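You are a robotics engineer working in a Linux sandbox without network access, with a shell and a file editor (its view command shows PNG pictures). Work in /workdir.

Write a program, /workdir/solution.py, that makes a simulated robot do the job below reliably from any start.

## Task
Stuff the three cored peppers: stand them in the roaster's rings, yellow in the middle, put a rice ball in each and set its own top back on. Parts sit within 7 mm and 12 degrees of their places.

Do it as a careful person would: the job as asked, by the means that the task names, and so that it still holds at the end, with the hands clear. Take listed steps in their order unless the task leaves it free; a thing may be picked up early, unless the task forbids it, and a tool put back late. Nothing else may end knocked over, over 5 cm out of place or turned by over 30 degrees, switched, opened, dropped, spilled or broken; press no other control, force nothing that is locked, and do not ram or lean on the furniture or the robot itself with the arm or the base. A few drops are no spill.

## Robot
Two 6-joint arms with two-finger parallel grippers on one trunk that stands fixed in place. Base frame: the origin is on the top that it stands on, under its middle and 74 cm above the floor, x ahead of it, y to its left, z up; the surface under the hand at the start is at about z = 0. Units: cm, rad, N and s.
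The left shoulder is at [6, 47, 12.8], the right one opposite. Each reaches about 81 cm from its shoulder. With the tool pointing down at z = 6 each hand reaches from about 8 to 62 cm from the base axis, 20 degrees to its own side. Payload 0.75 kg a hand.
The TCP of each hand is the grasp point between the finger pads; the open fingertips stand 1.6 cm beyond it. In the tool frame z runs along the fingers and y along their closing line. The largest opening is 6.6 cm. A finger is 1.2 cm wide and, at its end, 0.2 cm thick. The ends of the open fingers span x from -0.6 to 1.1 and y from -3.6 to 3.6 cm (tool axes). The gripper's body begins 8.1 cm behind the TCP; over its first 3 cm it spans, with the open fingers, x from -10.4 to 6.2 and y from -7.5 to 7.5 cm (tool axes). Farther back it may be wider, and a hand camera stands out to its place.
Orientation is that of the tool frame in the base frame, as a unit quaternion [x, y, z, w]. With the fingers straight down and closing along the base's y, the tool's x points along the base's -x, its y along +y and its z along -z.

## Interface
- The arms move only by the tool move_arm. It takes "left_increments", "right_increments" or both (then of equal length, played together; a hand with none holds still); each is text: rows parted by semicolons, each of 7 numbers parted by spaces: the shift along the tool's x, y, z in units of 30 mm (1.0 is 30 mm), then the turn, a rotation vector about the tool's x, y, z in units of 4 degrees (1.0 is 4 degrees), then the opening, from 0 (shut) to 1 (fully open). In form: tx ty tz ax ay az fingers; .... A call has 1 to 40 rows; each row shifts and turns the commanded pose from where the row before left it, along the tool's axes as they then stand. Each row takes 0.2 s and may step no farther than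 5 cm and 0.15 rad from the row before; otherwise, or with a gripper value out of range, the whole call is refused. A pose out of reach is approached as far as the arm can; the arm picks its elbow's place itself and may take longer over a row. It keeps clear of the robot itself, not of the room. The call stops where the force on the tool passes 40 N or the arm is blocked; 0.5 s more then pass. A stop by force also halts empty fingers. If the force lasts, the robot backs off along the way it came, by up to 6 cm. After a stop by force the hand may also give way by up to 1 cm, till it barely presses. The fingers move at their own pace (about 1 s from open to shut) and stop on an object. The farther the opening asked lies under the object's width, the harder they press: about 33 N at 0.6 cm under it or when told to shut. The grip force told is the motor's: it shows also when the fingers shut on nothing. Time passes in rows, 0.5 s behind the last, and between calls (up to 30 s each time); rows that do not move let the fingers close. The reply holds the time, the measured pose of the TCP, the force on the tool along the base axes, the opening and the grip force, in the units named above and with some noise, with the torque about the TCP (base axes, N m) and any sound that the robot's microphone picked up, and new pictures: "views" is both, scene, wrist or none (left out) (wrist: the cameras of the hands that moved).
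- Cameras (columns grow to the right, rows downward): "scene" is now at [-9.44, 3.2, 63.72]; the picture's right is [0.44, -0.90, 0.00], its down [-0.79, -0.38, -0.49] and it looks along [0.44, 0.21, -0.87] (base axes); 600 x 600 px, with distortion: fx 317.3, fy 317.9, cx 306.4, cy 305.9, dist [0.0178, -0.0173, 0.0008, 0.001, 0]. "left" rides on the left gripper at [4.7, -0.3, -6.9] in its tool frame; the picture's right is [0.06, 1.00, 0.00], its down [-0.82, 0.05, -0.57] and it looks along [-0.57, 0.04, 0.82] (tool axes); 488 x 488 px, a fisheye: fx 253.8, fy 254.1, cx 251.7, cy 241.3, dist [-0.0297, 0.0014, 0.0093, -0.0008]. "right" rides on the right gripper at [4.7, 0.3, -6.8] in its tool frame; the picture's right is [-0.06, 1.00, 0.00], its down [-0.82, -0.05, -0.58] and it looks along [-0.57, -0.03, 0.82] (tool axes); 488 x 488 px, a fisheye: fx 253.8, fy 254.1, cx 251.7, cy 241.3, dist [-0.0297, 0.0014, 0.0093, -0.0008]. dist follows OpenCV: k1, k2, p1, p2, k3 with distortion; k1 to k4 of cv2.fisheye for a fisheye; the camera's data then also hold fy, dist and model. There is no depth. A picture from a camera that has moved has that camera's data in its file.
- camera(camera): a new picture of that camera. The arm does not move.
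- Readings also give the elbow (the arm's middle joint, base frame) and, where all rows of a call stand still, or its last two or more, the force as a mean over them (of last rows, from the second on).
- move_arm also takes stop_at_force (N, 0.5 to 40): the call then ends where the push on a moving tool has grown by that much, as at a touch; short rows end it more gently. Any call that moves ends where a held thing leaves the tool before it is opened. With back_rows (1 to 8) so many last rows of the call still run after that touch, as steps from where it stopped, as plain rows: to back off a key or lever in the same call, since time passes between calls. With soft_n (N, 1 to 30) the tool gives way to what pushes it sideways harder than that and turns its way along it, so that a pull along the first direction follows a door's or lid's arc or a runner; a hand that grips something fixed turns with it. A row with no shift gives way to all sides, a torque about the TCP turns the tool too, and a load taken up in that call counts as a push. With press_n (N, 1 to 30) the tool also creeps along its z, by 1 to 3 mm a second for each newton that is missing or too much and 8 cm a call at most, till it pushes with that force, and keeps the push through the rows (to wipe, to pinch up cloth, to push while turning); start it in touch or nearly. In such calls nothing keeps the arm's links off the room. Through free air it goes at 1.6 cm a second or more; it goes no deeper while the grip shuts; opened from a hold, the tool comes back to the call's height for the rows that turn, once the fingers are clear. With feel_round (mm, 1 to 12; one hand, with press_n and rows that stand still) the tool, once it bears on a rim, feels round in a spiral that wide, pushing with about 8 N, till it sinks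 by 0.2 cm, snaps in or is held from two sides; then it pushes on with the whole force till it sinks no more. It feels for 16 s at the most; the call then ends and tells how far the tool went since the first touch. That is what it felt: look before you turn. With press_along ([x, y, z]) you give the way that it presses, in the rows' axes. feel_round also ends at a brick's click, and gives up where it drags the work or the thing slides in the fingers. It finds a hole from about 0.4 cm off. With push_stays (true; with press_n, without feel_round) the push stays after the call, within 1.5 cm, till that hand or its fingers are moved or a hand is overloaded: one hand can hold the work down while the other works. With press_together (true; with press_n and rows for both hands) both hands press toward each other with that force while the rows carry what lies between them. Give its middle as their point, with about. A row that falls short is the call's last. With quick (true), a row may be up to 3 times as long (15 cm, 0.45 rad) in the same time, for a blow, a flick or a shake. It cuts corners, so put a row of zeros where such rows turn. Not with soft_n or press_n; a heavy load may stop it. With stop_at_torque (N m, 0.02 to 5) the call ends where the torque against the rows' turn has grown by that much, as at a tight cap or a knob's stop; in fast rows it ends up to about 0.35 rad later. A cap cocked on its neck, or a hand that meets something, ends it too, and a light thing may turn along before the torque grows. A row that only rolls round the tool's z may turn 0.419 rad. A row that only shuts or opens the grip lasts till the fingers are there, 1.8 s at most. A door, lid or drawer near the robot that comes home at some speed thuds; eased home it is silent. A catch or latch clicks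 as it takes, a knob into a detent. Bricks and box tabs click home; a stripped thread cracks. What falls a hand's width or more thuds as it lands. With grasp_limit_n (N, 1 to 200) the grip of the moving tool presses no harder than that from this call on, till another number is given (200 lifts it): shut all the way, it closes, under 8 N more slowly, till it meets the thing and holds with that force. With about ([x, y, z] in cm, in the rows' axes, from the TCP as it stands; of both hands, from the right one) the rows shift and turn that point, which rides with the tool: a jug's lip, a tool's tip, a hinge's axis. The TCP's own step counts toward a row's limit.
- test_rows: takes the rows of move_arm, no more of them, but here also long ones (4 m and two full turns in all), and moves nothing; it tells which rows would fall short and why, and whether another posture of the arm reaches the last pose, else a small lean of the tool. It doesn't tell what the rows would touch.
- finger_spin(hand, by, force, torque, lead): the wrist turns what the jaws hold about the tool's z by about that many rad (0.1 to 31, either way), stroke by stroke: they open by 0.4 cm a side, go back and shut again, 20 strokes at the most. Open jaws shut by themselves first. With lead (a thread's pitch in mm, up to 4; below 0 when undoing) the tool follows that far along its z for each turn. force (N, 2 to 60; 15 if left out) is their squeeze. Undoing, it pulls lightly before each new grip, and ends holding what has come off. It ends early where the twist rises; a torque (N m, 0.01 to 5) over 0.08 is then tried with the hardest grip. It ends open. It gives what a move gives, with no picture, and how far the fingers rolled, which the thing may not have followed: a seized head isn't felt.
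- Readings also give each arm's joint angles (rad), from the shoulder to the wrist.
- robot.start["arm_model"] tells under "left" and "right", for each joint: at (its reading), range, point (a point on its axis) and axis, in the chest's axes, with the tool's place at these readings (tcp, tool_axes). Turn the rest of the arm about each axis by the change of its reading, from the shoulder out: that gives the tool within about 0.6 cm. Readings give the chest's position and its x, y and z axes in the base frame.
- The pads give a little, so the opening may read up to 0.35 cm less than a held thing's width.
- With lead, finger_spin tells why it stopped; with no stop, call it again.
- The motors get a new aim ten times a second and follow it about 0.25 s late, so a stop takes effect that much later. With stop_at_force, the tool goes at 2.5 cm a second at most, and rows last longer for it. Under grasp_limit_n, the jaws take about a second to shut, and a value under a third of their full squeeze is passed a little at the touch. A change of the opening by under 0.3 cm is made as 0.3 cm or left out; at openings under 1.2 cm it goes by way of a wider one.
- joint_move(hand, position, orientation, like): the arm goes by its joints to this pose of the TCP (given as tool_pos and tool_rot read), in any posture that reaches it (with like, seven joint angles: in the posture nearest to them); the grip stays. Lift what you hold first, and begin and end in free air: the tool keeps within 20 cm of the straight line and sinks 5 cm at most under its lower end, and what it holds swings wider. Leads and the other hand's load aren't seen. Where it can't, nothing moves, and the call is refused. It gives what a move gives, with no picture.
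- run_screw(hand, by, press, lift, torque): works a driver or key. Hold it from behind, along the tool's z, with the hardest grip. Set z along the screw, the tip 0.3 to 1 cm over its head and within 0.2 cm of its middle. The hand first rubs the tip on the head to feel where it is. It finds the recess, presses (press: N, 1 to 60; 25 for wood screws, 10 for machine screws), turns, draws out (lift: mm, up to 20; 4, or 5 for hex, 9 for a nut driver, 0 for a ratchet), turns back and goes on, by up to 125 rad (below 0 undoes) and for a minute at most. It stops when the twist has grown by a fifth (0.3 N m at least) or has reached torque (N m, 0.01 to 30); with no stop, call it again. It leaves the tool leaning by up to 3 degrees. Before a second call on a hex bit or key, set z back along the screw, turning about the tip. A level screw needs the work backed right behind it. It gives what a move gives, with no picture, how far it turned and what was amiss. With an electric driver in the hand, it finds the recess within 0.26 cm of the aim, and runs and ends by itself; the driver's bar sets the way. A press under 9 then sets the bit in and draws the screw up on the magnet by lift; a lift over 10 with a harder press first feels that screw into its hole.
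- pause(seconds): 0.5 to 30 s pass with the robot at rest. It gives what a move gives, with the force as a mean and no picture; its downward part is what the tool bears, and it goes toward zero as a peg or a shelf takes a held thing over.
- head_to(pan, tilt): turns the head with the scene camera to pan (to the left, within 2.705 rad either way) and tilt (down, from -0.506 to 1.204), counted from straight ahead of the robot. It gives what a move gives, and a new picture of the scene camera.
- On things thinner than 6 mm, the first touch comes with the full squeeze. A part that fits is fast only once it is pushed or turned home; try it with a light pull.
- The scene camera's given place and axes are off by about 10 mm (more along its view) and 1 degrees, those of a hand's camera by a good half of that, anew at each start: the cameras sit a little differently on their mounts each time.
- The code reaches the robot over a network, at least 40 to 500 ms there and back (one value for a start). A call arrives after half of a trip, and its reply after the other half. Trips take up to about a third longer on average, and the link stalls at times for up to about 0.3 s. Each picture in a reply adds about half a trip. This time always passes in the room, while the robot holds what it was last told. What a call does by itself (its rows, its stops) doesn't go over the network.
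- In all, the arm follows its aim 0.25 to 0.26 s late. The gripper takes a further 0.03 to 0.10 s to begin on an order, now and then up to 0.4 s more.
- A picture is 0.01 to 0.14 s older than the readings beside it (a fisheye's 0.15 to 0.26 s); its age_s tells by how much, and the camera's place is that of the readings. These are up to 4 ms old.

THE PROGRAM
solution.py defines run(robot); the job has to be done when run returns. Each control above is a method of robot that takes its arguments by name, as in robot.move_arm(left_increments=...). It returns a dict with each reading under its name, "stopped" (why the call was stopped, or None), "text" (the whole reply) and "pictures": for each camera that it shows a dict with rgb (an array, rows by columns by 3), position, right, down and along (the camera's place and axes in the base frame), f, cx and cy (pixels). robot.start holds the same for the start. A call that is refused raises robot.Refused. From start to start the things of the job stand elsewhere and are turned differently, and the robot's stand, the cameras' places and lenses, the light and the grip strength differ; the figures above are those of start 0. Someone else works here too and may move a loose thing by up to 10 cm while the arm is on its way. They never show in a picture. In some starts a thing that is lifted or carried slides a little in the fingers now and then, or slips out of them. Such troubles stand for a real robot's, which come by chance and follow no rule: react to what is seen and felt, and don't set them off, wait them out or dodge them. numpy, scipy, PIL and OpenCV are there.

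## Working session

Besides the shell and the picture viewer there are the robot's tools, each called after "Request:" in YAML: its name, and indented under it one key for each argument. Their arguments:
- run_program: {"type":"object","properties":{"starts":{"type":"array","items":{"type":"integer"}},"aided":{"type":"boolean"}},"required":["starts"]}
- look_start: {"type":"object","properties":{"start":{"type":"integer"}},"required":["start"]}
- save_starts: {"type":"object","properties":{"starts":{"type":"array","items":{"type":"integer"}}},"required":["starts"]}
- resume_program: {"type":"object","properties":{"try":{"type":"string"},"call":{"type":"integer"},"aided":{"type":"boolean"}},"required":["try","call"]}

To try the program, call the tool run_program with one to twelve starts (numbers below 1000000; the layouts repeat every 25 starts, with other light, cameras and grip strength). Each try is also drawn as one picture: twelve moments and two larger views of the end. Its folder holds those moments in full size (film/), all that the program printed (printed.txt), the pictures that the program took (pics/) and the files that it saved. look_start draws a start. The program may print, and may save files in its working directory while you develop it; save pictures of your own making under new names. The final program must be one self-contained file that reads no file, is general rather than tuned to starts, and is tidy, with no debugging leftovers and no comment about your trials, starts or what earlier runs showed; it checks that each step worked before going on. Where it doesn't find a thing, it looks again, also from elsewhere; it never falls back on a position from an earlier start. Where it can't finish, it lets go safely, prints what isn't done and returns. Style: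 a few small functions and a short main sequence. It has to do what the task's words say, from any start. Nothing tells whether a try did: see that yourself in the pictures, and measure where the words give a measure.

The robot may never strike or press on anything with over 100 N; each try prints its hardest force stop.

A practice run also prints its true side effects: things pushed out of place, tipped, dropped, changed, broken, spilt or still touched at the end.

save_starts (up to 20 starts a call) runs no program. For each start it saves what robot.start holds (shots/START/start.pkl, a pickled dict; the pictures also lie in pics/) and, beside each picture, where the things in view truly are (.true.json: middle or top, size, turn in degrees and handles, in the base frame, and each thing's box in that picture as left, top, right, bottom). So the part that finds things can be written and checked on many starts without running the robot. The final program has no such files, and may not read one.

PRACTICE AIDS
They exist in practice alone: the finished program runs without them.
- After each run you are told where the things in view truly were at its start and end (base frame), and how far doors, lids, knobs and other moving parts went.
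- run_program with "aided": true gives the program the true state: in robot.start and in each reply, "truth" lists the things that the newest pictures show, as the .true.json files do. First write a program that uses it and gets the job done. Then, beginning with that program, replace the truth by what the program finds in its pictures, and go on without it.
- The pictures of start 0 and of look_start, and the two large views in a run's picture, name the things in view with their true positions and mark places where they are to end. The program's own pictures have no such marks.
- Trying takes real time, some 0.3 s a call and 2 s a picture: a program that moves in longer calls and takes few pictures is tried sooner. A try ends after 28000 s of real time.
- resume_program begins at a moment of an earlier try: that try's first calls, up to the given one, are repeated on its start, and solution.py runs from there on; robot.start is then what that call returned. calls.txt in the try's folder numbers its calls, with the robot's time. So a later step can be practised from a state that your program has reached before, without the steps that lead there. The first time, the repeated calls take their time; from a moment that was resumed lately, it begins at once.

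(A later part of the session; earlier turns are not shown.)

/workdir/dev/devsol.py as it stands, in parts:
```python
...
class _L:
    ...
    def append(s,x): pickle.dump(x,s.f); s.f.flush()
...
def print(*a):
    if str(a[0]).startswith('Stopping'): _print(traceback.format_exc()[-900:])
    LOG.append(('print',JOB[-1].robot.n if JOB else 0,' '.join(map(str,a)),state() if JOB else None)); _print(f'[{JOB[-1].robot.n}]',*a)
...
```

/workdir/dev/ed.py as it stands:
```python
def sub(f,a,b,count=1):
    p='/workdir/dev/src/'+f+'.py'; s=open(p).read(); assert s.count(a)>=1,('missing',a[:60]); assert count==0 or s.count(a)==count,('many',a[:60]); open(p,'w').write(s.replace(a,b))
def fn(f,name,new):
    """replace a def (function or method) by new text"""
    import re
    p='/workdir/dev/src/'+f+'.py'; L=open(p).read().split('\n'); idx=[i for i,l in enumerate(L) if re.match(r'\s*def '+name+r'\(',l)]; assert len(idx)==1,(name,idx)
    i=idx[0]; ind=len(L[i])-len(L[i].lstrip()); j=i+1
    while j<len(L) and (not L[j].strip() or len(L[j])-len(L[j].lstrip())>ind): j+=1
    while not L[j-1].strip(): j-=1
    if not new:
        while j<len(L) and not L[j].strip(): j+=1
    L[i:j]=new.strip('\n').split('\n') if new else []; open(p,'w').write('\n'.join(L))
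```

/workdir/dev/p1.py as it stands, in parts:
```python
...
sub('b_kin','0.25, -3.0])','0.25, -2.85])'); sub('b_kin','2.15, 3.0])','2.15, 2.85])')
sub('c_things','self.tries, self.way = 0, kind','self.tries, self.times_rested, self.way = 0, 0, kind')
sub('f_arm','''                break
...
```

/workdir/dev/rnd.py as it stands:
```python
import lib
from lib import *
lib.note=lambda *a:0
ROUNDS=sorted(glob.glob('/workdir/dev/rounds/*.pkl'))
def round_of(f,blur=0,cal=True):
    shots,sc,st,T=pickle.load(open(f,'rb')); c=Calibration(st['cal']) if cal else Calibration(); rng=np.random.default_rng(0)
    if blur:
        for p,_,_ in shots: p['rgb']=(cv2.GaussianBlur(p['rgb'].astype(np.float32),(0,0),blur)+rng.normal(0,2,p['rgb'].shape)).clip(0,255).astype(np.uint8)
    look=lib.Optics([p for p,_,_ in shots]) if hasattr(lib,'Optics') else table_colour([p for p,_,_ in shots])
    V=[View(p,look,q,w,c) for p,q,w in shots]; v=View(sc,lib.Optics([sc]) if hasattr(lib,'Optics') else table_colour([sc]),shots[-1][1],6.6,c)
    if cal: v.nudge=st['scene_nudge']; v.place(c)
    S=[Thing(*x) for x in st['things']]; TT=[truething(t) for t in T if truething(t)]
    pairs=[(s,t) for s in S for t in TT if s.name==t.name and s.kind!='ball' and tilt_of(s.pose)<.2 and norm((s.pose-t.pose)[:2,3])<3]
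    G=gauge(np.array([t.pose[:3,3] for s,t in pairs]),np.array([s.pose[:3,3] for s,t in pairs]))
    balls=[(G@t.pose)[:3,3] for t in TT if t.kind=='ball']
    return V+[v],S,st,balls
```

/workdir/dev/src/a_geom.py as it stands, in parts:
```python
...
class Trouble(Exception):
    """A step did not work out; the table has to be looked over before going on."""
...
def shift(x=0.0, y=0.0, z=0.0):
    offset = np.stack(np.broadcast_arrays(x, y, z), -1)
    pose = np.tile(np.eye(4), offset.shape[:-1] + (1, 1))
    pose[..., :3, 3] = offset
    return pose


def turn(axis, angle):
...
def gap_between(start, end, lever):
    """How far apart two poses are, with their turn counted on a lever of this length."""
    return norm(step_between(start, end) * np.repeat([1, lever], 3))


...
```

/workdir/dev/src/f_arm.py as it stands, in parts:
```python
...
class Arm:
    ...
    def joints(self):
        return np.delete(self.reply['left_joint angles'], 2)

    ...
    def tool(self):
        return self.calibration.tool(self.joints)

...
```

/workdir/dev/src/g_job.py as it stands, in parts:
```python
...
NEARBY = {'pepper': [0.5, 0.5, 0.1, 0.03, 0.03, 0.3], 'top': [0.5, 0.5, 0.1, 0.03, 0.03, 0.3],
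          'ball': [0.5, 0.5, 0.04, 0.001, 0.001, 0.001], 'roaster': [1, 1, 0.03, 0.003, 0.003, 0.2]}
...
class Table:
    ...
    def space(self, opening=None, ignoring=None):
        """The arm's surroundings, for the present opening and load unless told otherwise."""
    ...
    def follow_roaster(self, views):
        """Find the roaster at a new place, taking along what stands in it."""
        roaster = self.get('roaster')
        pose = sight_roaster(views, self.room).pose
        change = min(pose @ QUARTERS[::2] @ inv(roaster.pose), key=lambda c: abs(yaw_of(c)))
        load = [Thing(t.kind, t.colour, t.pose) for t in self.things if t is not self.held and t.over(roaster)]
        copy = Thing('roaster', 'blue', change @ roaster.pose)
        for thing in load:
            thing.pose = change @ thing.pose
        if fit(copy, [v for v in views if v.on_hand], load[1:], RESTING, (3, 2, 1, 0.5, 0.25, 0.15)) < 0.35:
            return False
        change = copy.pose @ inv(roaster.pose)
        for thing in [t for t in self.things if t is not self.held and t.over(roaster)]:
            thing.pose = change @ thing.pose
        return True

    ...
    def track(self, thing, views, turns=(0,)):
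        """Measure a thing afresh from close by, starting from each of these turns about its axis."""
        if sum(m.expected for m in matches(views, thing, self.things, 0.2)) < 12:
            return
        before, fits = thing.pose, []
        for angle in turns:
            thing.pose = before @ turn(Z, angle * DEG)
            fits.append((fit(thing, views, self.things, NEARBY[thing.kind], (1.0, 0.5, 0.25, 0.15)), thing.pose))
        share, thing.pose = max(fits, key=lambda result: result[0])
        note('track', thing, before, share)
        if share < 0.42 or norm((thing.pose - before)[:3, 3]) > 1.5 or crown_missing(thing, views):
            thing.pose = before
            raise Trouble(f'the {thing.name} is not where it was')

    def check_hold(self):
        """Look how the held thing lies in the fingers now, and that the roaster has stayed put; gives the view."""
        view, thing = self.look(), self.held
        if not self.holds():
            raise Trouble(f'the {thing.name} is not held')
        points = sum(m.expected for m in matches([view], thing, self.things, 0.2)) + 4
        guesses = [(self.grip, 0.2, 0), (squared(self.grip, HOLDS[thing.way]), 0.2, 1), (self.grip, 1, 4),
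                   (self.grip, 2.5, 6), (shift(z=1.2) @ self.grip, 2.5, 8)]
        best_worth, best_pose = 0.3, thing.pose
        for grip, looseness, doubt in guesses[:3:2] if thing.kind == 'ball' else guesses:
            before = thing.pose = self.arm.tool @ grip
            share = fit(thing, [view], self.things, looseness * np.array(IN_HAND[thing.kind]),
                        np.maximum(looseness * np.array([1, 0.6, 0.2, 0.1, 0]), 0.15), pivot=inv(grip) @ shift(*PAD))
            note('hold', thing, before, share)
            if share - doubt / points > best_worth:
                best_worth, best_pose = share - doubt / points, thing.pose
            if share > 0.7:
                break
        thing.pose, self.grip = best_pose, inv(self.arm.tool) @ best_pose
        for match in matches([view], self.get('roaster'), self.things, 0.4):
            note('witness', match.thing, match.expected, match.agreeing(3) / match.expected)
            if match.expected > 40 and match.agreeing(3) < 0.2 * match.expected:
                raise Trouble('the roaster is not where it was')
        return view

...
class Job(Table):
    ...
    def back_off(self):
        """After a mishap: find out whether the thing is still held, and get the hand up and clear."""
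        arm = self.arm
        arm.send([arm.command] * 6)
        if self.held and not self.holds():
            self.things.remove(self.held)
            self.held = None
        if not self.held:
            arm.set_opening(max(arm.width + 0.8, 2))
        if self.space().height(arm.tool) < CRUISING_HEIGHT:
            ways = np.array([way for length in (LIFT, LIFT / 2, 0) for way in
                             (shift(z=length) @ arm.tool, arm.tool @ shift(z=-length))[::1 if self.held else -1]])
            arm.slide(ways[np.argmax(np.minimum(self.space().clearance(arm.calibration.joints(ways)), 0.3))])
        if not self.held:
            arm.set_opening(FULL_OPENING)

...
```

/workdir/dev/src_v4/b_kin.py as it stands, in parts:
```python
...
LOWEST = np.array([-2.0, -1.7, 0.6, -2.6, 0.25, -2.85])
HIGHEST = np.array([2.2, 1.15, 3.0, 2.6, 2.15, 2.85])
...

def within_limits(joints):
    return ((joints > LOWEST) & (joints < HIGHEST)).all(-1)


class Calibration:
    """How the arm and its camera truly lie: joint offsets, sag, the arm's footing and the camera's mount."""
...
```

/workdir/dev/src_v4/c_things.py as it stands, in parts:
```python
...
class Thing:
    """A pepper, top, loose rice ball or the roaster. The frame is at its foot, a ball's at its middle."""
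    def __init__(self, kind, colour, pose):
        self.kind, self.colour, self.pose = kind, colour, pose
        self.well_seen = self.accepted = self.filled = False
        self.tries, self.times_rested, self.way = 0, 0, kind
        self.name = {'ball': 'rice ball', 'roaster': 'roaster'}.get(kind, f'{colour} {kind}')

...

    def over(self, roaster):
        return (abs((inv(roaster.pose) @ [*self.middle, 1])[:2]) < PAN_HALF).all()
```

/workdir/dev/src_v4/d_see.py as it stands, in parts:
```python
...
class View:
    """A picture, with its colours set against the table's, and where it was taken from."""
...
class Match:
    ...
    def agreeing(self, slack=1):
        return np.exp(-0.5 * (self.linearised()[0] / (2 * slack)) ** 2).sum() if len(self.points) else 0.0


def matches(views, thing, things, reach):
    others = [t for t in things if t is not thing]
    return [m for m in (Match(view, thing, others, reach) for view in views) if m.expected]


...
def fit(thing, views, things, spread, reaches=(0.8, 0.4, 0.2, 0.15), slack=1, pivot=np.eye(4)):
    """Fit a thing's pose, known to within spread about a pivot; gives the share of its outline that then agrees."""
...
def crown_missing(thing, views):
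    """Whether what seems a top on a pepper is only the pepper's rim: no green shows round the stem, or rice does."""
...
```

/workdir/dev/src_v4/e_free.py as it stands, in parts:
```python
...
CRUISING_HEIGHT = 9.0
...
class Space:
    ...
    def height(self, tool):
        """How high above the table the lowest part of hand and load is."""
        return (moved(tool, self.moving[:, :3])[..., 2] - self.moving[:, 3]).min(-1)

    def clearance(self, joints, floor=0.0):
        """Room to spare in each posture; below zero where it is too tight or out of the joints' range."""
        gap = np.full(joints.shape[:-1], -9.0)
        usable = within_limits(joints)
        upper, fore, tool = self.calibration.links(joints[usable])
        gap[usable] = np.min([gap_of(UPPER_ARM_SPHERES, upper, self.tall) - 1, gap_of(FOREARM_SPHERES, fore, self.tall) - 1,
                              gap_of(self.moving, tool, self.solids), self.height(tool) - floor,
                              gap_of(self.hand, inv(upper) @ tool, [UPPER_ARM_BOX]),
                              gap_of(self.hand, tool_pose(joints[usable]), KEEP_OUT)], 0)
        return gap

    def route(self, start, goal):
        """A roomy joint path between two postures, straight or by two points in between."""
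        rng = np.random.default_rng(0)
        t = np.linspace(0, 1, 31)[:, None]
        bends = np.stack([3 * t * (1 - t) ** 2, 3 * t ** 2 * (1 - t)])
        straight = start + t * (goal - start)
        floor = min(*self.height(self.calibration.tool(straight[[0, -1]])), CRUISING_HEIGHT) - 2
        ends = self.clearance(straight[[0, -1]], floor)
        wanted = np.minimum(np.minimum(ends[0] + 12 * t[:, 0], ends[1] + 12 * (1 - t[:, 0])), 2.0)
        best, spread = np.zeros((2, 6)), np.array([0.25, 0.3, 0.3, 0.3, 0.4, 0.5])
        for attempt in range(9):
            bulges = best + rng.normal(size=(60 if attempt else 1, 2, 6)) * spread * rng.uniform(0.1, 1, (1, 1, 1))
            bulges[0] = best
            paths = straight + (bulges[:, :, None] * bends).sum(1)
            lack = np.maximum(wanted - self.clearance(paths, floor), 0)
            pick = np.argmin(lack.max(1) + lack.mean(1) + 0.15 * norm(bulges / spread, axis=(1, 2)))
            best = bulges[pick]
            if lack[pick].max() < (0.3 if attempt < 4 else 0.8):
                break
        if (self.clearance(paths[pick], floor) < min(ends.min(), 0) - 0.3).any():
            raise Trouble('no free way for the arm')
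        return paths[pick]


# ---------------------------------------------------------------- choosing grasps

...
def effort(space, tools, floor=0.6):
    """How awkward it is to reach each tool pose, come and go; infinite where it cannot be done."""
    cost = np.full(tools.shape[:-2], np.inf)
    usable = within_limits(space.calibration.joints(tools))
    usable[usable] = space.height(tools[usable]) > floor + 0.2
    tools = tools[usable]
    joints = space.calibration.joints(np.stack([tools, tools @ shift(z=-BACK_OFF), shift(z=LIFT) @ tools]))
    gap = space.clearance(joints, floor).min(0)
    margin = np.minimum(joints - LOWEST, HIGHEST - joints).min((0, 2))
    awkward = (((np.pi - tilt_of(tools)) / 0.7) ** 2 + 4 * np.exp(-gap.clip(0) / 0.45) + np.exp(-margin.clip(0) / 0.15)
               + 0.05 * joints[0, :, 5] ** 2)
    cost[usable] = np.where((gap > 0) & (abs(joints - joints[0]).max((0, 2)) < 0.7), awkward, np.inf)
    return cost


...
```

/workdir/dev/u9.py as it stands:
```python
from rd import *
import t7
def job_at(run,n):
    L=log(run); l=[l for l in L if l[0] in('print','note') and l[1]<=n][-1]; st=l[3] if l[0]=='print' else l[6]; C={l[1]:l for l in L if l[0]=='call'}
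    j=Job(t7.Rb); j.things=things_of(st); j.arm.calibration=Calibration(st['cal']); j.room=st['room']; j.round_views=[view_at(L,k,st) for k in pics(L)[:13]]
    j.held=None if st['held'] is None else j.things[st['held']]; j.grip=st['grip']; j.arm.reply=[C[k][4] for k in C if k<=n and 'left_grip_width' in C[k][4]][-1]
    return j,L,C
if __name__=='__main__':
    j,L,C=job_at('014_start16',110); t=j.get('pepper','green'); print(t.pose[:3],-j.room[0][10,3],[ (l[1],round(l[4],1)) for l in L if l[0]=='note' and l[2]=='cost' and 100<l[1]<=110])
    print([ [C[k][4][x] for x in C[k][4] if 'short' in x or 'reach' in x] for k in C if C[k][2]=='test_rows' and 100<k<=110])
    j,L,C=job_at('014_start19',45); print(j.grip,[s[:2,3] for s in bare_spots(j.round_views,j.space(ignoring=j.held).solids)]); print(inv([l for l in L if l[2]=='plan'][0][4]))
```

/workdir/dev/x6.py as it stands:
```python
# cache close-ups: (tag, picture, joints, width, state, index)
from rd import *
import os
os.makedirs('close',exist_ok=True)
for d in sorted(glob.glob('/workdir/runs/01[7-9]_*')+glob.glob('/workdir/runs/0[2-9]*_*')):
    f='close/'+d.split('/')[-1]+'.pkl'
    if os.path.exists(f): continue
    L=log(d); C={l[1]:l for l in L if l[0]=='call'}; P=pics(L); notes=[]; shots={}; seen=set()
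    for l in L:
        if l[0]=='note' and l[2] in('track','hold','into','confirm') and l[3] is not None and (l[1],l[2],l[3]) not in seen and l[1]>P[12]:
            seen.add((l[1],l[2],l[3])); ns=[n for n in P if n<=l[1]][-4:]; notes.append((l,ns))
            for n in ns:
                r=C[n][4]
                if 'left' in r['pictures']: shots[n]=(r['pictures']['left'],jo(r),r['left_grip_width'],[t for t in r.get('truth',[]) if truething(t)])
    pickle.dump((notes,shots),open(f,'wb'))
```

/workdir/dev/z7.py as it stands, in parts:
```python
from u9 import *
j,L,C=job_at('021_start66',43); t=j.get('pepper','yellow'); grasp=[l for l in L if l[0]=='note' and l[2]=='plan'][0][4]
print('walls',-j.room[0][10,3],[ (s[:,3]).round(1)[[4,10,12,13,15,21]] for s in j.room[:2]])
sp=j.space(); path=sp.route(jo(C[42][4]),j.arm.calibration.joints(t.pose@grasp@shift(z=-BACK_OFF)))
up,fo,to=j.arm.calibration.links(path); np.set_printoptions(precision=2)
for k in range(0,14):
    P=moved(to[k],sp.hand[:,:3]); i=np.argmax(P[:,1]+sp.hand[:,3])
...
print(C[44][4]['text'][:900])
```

```bash
cd /workdir/dev; python - <<'E'
from ed import *
sub('b_kin',"""def within_limits(joints):
    return ((joints > LOWEST) & (joints < HIGHEST)).all(-1)""","""def limit_margins(joints):
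    \"\"\"How far each joint is from the nearer end of its range.\"\"\"
    return np.minimum(joints - LOWEST, HIGHEST - joints)""")
sub('e_free',"""    def clearance(self, joints, floor=0.0):
        \"\"\"Room to spare in each posture; below zero where it is too tight or out of the joints' range.\"\"\"
        gap = np.full(joints.shape[:-1], -9.0)
        usable = within_limits(joints)
""","""    def clearance(self, joints, floor=0.0, grace=0.0):
        \"\"\"Room to spare in each posture; below zero where it is too tight, or beyond the joints' range and grace.\"\"\"
        gap = np.full(joints.shape[:-1], -9.0)
        usable = (limit_margins(joints) > -grace).all(-1)
""")
fn('e_free','route','''
    def route(self, start, goal):
        """A roomy joint path between two postures, straight or by two points in between."""
        rng = np.random.default_rng(0)
        t, ends = np.linspace(0, 1, 31)[:, None], np.array([start, goal])
        straight, bends = start + t * (goal - start), np.stack([3 * t * (1 - t) ** 2, 3 * t ** 2 * (1 - t)])
        floor = min(*self.height(self.calibration.tool(ends)), CRUISING_HEIGHT) - 2
        grace = np.maximum(0.01 - limit_margins(ends).min(0), 0)
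        at_ends, from_ends = self.clearance(ends, floor, grace), np.c_[t, 1 - t]
        wanted = np.minimum((at_ends + 12 * from_ends).min(1), 2.0)
        needed = np.minimum(at_ends * np.maximum(1 - 1.5 * from_ends, 0), 0).min(1) - 0.3
        best, spread = np.zeros((2, 6)), np.array([0.25, 0.3, 0.3, 0.3, 0.4, 0.5])
        for attempt in range(9):
            bulges = best + rng.normal(size=(60 if attempt else 1, 2, 6)) * spread * rng.uniform(0.1, 1)
            bulges[0] = best
            paths = straight + (bulges[:, :, None] * bends).sum(1)
            lack = np.maximum(wanted - self.clearance(paths, floor, grace), 0)
            pick = np.argmin(lack.max(1) + lack.mean(1) + 0.15 * norm(bulges / spread, axis=(1, 2)))
            best = bulges[pick]
            if lack[pick].max() < (0.3 if attempt < 4 else 0.8):
                break
        if (self.clearance(paths[pick], floor, grace) < needed).any():
            raise Trouble('no free way for the arm')
        return paths[pick]
''')
sub('e_free',"""    usable = within_limits(space.calibration.joints(tools))
""","""    usable = limit_margins(space.calibration.joints(tools)).min(-1) > 0
""")
sub('e_free',"""    margin = np.minimum(joints - LOWEST, HIGHEST - joints).min((0, 2))
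""","""    margin = limit_margins(joints).min((0, 2))
""")
sub('g_job',"""self.space().clearance(arm.calibration.joints(ways)), 0.3))""","""self.space().clearance(arm.calibration.joints(ways), grace=0.2), 0.3))""")
E
grep -n within_limits src/*.py *.py | head; python z7.py | cut -c1-130 | sed -n '2,15p'; python x6.py
cat > z8.py <<'E'
# roaster track shares: true pose and displaced beliefs
from rnd import *
import multiprocessing as mp
def one(f):
    notes,shots=pickle.load(open(f,'rb')); out=[]; rng=np.random.default_rng(0)
    for l,ns in [x for x in notes if x[0][2]=='track' and x[0][3]==0][:4]:
        st=l[6]; S=[Thing(*x) for x in st['things']]; t=S[0]; P=t.pose; pic,q,w,TT=shots[ns[-1]]; V=[View(pic,st['table'],q,w,Calibration(st['cal']))]
        load=[(s,s.pose) for i,s in enumerate(S) if i!=st['held'] and s.over(t)]
        for k in range(7):
            a,r=rng.uniform(0,7),rng.uniform(1.5,10); off=np.eye(4) if k==0 else shift(r*rng.choice([-1,1]),rng.normal()*.5)@turn(Z,rng.normal()*.03) if k<3 else shift(r*np.cos(a),r*np.sin(a))@turn(Z,rng.uniform(-.5,.5)*(k>4))
            for s,p in load: s.pose=P@off@inv(P)@p
            b=t.pose=P@off; m=matches(V,t,S,.4); wit=(m[0].agreeing(3)/m[0].expected if m and m[0].expected>40 else np.nan)
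            sh=fit(t,V,S,NEARBY['roaster'],(1.,.5,.25,.15),SLACK); out.append((0 if k==0 else 1 if k<3 else 2,sh,norm((t.pose-P)[:3,3]),norm((t.pose-b)[:3,3]),wit))
    return out
SLACK=float(sys.argv[1])
with mp.Pool(2) as p: A=np.array(sum(p.map(one,sorted(glob.glob('close/*.pkl')),1),[]))
for k,n in enumerate(('true','axis','any')):
    E=A[A[:,0]==k]; E=E[(E[:,2]>.5)&(E[:,3]<1.5)] if k else E; print(n,len(E),'share',np.percentile(E[:,1],[0,2,10,50,90,98,100]),'witness',np.nanpercentile(E[:,4],[0,2,10,50,90,98,100]))
E
export OMP_NUM_THREADS=1 OPENBLAS_NUM_THREADS=1; python z8.py 1 2>&1 | tail -4;  python z8.py 2 2>&1 | tail -4
```

```text
sv.py:18:    ok=within_limits(q)&(abs(q[:,5])<2.6)&(q[:,4]>.45)&(q[:,4]<2.0)&(q[:,2]>.8); ok[ok]=clear(q[ok])>3.2
sv.py:40:    Tt=shift(*G[::6].T)@DOWN; qt=joints_for(Tt); qt=qt[within_limits(qt)]
u8.py:9:    ok=within_limits(q)&(sp.height(T)>.1); T,q,h,a,p,l,d=[x[ok] for x in(T,q,h,a,p,l,d)]
0 [-1.83 -0.71  2.41  0.16  1.48 -2.85] [ 6.2  61.62 16.12] clr -9.0 wall y 68.0 sphere 7 upper 7.0 keep 5.0 elbow [ 9.83 32.67 39
1 [-1.73 -0.74  2.39  0.17  1.49 -2.72] [ 7.61 61.64 17.05] clr 1.5 wall y 67.7 sphere 7 upper 7.6 keep 5.9 elbow [ 8.61 31.63 39.
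2 [-1.64 -0.76  2.37  0.17  1.51 -2.58] [ 9.05 61.45 17.92] clr 1.8 wall y 67.4 sphere 7 upper 7.5 keep 6.7 elbow [ 7.21 30.9  38.
3 [-1.55 -0.77  2.36  0.18  1.52 -2.46] [10.48 61.08 18.72] clr 2.1 wall y 67.1 sphere 53 upper 7.6 keep 7.4 elbow [ 5.7  30.49 38
4 [-1.46 -0.78  2.34  0.18  1.54 -2.34] [11.86 60.55 19.46] clr 2.5 wall y 66.7 sphere 53 upper 7.7 keep 8.2 elbow [ 4.13 30.39 38
5 [-1.36 -0.78  2.31  0.19  1.56 -2.22] [13.18 59.88 20.14] clr 2.9 wall y 66.3 sphere 6 upper 7.8 keep 8.9 elbow [ 2.58 30.61 38.
6 [-1.27 -0.78  2.29  0.19  1.59 -2.11] [14.43 59.1  20.76] clr 3.4 wall y 65.8 sphere 6 upper 7.9 keep 9.7 elbow [ 1.09 31.11 38.
7 [-1.18 -0.77  2.27  0.2   1.61 -2.  ] [15.6  58.24 21.33] clr 3.9 wall y 65.3 sphere 6 upper 8.3 keep 10.4 elbow [-0.28 31.88 38
8 [-1.08 -0.75  2.25  0.2   1.64 -1.89] [16.69 57.31 21.84] clr 4.5 wall y 64.7 sphere 6 upper 8.7 keep 11.0 elbow [-1.49 32.89 38
9 [-0.99 -0.73  2.22  0.21  1.66 -1.78] [17.72 56.34 22.3 ] clr 5.1 wall y 64.1 sphere 6 upper 9.1 keep 11.6 elbow [-2.48 34.1  39
10 [-0.9  -0.71  2.2   0.21  1.68 -1.68] [18.69 55.33 22.71] clr 5.6 wall y 63.4 sphere 6 upper 9.6 keep 12.1 elbow [-3.24 35.48 3
11 [-0.81 -0.68  2.17  0.21  1.71 -1.58] [19.62 54.31 23.06] clr 5.8 wall y 62.7 sphere 6 upper 10.0 keep 12.6 elbow [-3.72 36.96 
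12 [-0.71 -0.64  2.14  0.21  1.73 -1.48] [20.53 53.26 23.35] clr 6.6 wall y 62.1 sphere 12 upper 10.5 keep 13.1 elbow [-3.92 38.51
13 [-0.62 -0.61  2.12  0.21  1.75 -1.38] [21.44 52.19 23.58] clr 7.2 wall y 61.5 sphere 12 upper 11.0 keep 13.4 elbow [-3.82 40.07
true 158 share [0.37 0.44 0.55 0.67 0.81 0.86 0.87] witness [0.48 0.59 0.68 0.85 0.94 0.96 0.99]
axis 291 share [0.   0.13 0.18 0.31 0.45 0.55 0.76] witness [0.03 0.04 0.09 0.23 0.38 0.44 0.59]
any 609 share [0.   0.   0.06 0.12 0.45 0.65 0.79] witness [0.   0.   0.04 0.1  0.23 0.47 0.6 ]
true 158 share [0.44 0.53 0.62 0.77 0.88 0.91 0.92] witness [0.48 0.59 0.68 0.85 0.94 0.96 0.99]
axis 291 share [0.   0.17 0.21 0.34 0.5  0.63 0.82] witness [0.03 0.04 0.09 0.23 0.38 0.44 0.59]
any 609 share [0.   0.   0.07 0.16 0.51 0.74 0.86] witness [0.   0.   0.04 0.1  0.23 0.47 0.6 ]
```

```bash
cd /workdir/dev; python - <<'E'
from ed import *
sub('c_things',"self.tries, self.times_rested, self.way = 0, 0, kind","self.tries = self.times_rested = self.false_alarms = 0\n        self.way = kind")
sub('g_job',"""        if share < 0.42 or norm((thing.pose - before)[:3, 3]) > 1.5 or crown_missing(thing, views):
            thing.pose = before
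            raise Trouble(f'the {thing.name} is not where it was')
""","""        if share < 0.42 * thing.strictness or gap_between(before, thing.pose, 0) > 1.5 or crown_missing(thing, views):
            thing.pose = before
            raise thing.alarm()
""")
sub('g_job',"""            if match.expected > 40 and match.agreeing(3) < 0.2 * match.expected:
                raise Trouble('the roaster is not where it was')
""","""            if match.expected > 40 and match.agreeing(3) < 0.3 * match.thing.strictness * match.expected:
                raise match.thing.alarm()
""")
sub('c_things',"self.tries = self.times_rested = self.false_alarms = 0\n        self.way = kind","self.tries, self.times_rested, self.way, self.strictness = 0, 0, kind, 1.0")
sub('c_things',"""    def over(self, roaster):""","""    def alarm(self):
        \"\"\"The trouble of not seeing it in its place; should it prove to be there, less evidence will do next time.\"\"\"
        self.strictness = max(self.strictness - 0.25, 0.4)
        return Trouble(f'the {self.name} is not where it was')

    def over(self, roaster):""")
sub('g_job',"""        change = copy.pose @ inv(roaster.pose)
""","""        change, roaster.strictness = copy.pose @ inv(roaster.pose), 1.0
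""")
E
for s in 69 60 62; do python rd.py 021_start$s | sed 's/ in\[[^]]*\]//g; s/ W[0-9]*([^)]*)//g' | grep " top cost" | cut -c1-300; done
```

```text
[235] t=606 yellow top cost 0.2#1 tilt 4: t237t(1.2/1 0.87) t241t(1.0/2 0.77) h244(0.5/1 0.70) h244(0.5/1 0.71) h246(0.7/2 0.60) h246(0.6/1 0.66) h246(2.0/4 0.83) t246p(0.8/2 0.75) h248(0.3/1 0.74) h251(0.1/0 0.67) h251(0.7/2 0.56) h251(1.0/1 0.74) PUT253[-0.8 -1.3 -0.3]/1.6 t261t(2.3/3 0.80)
[263] t=669 red top cost 1.4#1 tilt 10: t266t(0.4/0 0.88) t271t(0.3/1 0.84) h274(0.6/2 0.67) h274(0.7/2 0.76) h277(0.6/1 0.47) h277(0.7/2 0.55) h277(1.6/4 0.74) t277p(1.0/5 0.47) h279(0.5/1 0.78) h283(0.4/1 0.71) PUT285[ 1.  -1.5 -0.6]/1.6 t294t(1.5/6 0.77)
[296] t=749 green top cost 0.2#1 tilt 2: t298t(0.7/1 0.92) t304t(0.4/1 0.89) h307(0.2/0 0.86) h309(0.5/1 0.82) t309p(0.1/0 0.84) h311(0.2/1 0.74) h314(0.1/0 0.76) PUT315[ 0.8 -0.8 -1.1]/0.5 t323t(2.1/2 0.79) c329r(1.6/0 0.76) c329t(0.7/0 0.83) c329t(0.5/0 0.78) c329t(0.2/0 0.83)
[204] t=512 yellow top cost 0.3#1 tilt 1: t206t(1.4/1 0.89) t214t(0.2/1 0.80) h217(0.7/1 0.73) h220(0.5/1 0.72) t220p(0.5/1 0.87) h222(0.1/0 0.55) h222(0.1/0 0.55) h222(1.1/1 0.72) h225(0.2/0 0.56) h225(0.1/0 0.51) h225(0.9/4 0.68) h225(1.9/3 0.73) PUT227[ 1.  -0.6  0.1]/0.9 t235t(1.0/5 0.75)
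[237] t=587 red top cost 0.2#1 tilt 4: t240t(0.8/1 0.89) t245t(0.9/0 0.83) h248(0.1/0 0.72) h250(0.2/0 0.60) h250(0.2/1 0.60) h250(2.0/2 0.79) t250p(1.2/0 0.83) h252(0.2/0 0.78) h255(0.1/0 0.78) PUT256[ 0.3  1.2 -2. ]/0.9 t264t(1.1/0 0.80)
[266] t=663 green top cost 1.2#1 tilt 11: t268t(1.5/1 0.92) t271t(0.2/0 0.87) h276(0.3/1 0.82) h279(0.4/1 0.45) h279(0.3/1 0.44) h279(2.5/7 0.71) t279p(0.5/0 0.87) h281(0.1/0 0.64) h281(0.1/0 0.64) h281(0.7/1 0.68) h281(1.5/9 0.69) h281(7.8/14 0.61) h284(0.1/0 0.60) h284(0.2/0 0.55) h284(2.1/5 0.73)
[231] t=613 yellow top cost 0.2#1 tilt 2: t234t(0.7/1 0.89) t238t(0.3/2 0.86) h241(0.5/1 0.70) h241(0.5/1 0.70) h241(1.4/2 0.78) h243(0.8/2 0.53) h243(0.8/2 0.53) h243(1.8/4 0.61) h243(5.0/3 0.82) t243p(0.6/0 0.83) h245(0.2/0 0.72) h249(0.3/1 0.65) h249(0.3/1 0.04) h249(0.4/1 0.69) h249(0.5/2 0.69) 
[261] t=684 red top cost 0.5#1 tilt 11: t264t(1.9/1 0.92) t269t(0.3/1 0.90) h274(0.6/1 0.56) h274(0.6/1 0.57) h274(2.0/4 0.62) h274(6.7/6 0.77) h277(0.4/1 0.68) h277(0.8/2 0.71) t277p(1.3/1 0.71) h279(0.4/1 0.76) h282(0.1/0 0.61) h282(0.5/1 0.58) h282(0.4/1 0.64) h282(0.7/1 0.64) h282(2.6/4 0.72) PU
[293] t=765 green top cost 0.2#1 tilt 3: t296t(0.4/1 0.93) t300t(0.6/0 0.88) h303(0.2/0 0.83) h305(0.2/1 0.74) t305p(0.6/1 0.86) h307(0.1/0 0.72) h309(0.1/0 0.55) h309(0.1/0 0.60) h309(0.5/5 0.70) h309(1.2/5 0.72) PUT310[ 0.3  1.2 -1.2]/0.9 t318t(1.4/4 0.75) c325r(1.8/0 0.62) c325t(0.4/0 0.79) c325t
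```

```bash
cd /workdir/dev; ls; wc -l src/*.py; cat build.py
```

```text
__pycache__
arm0.py
ba.py
ba0.pkl
build.py
cal.pkl
cams.pkl
close
col.py
common.py
crop.py
devsol.py
e1.py
e2.py
e3.py
e4.py
e5.py
ed.py
err.py
faults.py
follow.pkl
k2.py
kin.py
lay.py
lay2.py
lib.py
ls.py
m1.py
m2.py
m3.py
m4.py
m5.py
m6.py
mont.py
p1.py
p2.py
p3.py
p4.py
p5.py
p6.py
rd.py
rnd.py
rounds
sc0.png
sc12.png
sc18.png
sc6.png
src
src_v1
src_v2
src_v3
src_v4
sv.py
t.png
t1.py
t2.png
t2.py
t3.py
t4.py
t5.py
t6.py
t7.out
t7.py
th0.npy
u1.py
u2.py
u3.py
u4.py
u5.py
u6.py
u7.py
u8.py
u9.py
v1.py
v2.py
v3.py
v4.py
v5.py
v6.py
v7.py
v8.py
v9.py
vis0.py
vt.py
vy.py
w1.py
w10.py
w11.py
w2.pkl
w2.py
w2out.pkl
w3.py
w4.py
w5.py
w6.py
w7.py
w8.py
w9.py
x1.py
x2.py
x3.py
x4.py
x5.py
x6.py
x7.py
x8.py
y1.pkl
y1.py
y1n.py
y2.py
y3.py
z1.py
z1a.out
z1b.out
z2.py
z3.py
z4.py
z5.py
z6.py
z7.py
z8.py
  132 src/a_geom.py
  109 src/b_kin.py
   80 src/c_things.py
  600 src/d_see.py
  162 src/e_free.py
  126 src/f_arm.py
  500 src/g_job.py
 1709 total
import glob,re,sys
src='\n\n'.join(open(f).read().strip('\n')+'\n' for f in sorted(glob.glob('/workdir/dev/src/[a-z]_*.py')))
if 'final' in sys.argv:
    src='\n'.join(l for l in src.split('\n') if not re.match(r'\s*note\(',l))
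    assert 'note(' not in src
else:
    w=open('/workdir/dev/devsol.py').read().split('\n'); src+='\n\n'+'\n'.join([w[0]]+w[2:])
if 'drops' in sys.argv: src+='\n'+sys.argv[-1]+'\n'+"exec(open('/workdir/dev/faults.py').read())\n"
open('/workdir/solution.py','w').write(src); compile(src,'s','exec'); print(len(src.split('\n')),'lines')
```

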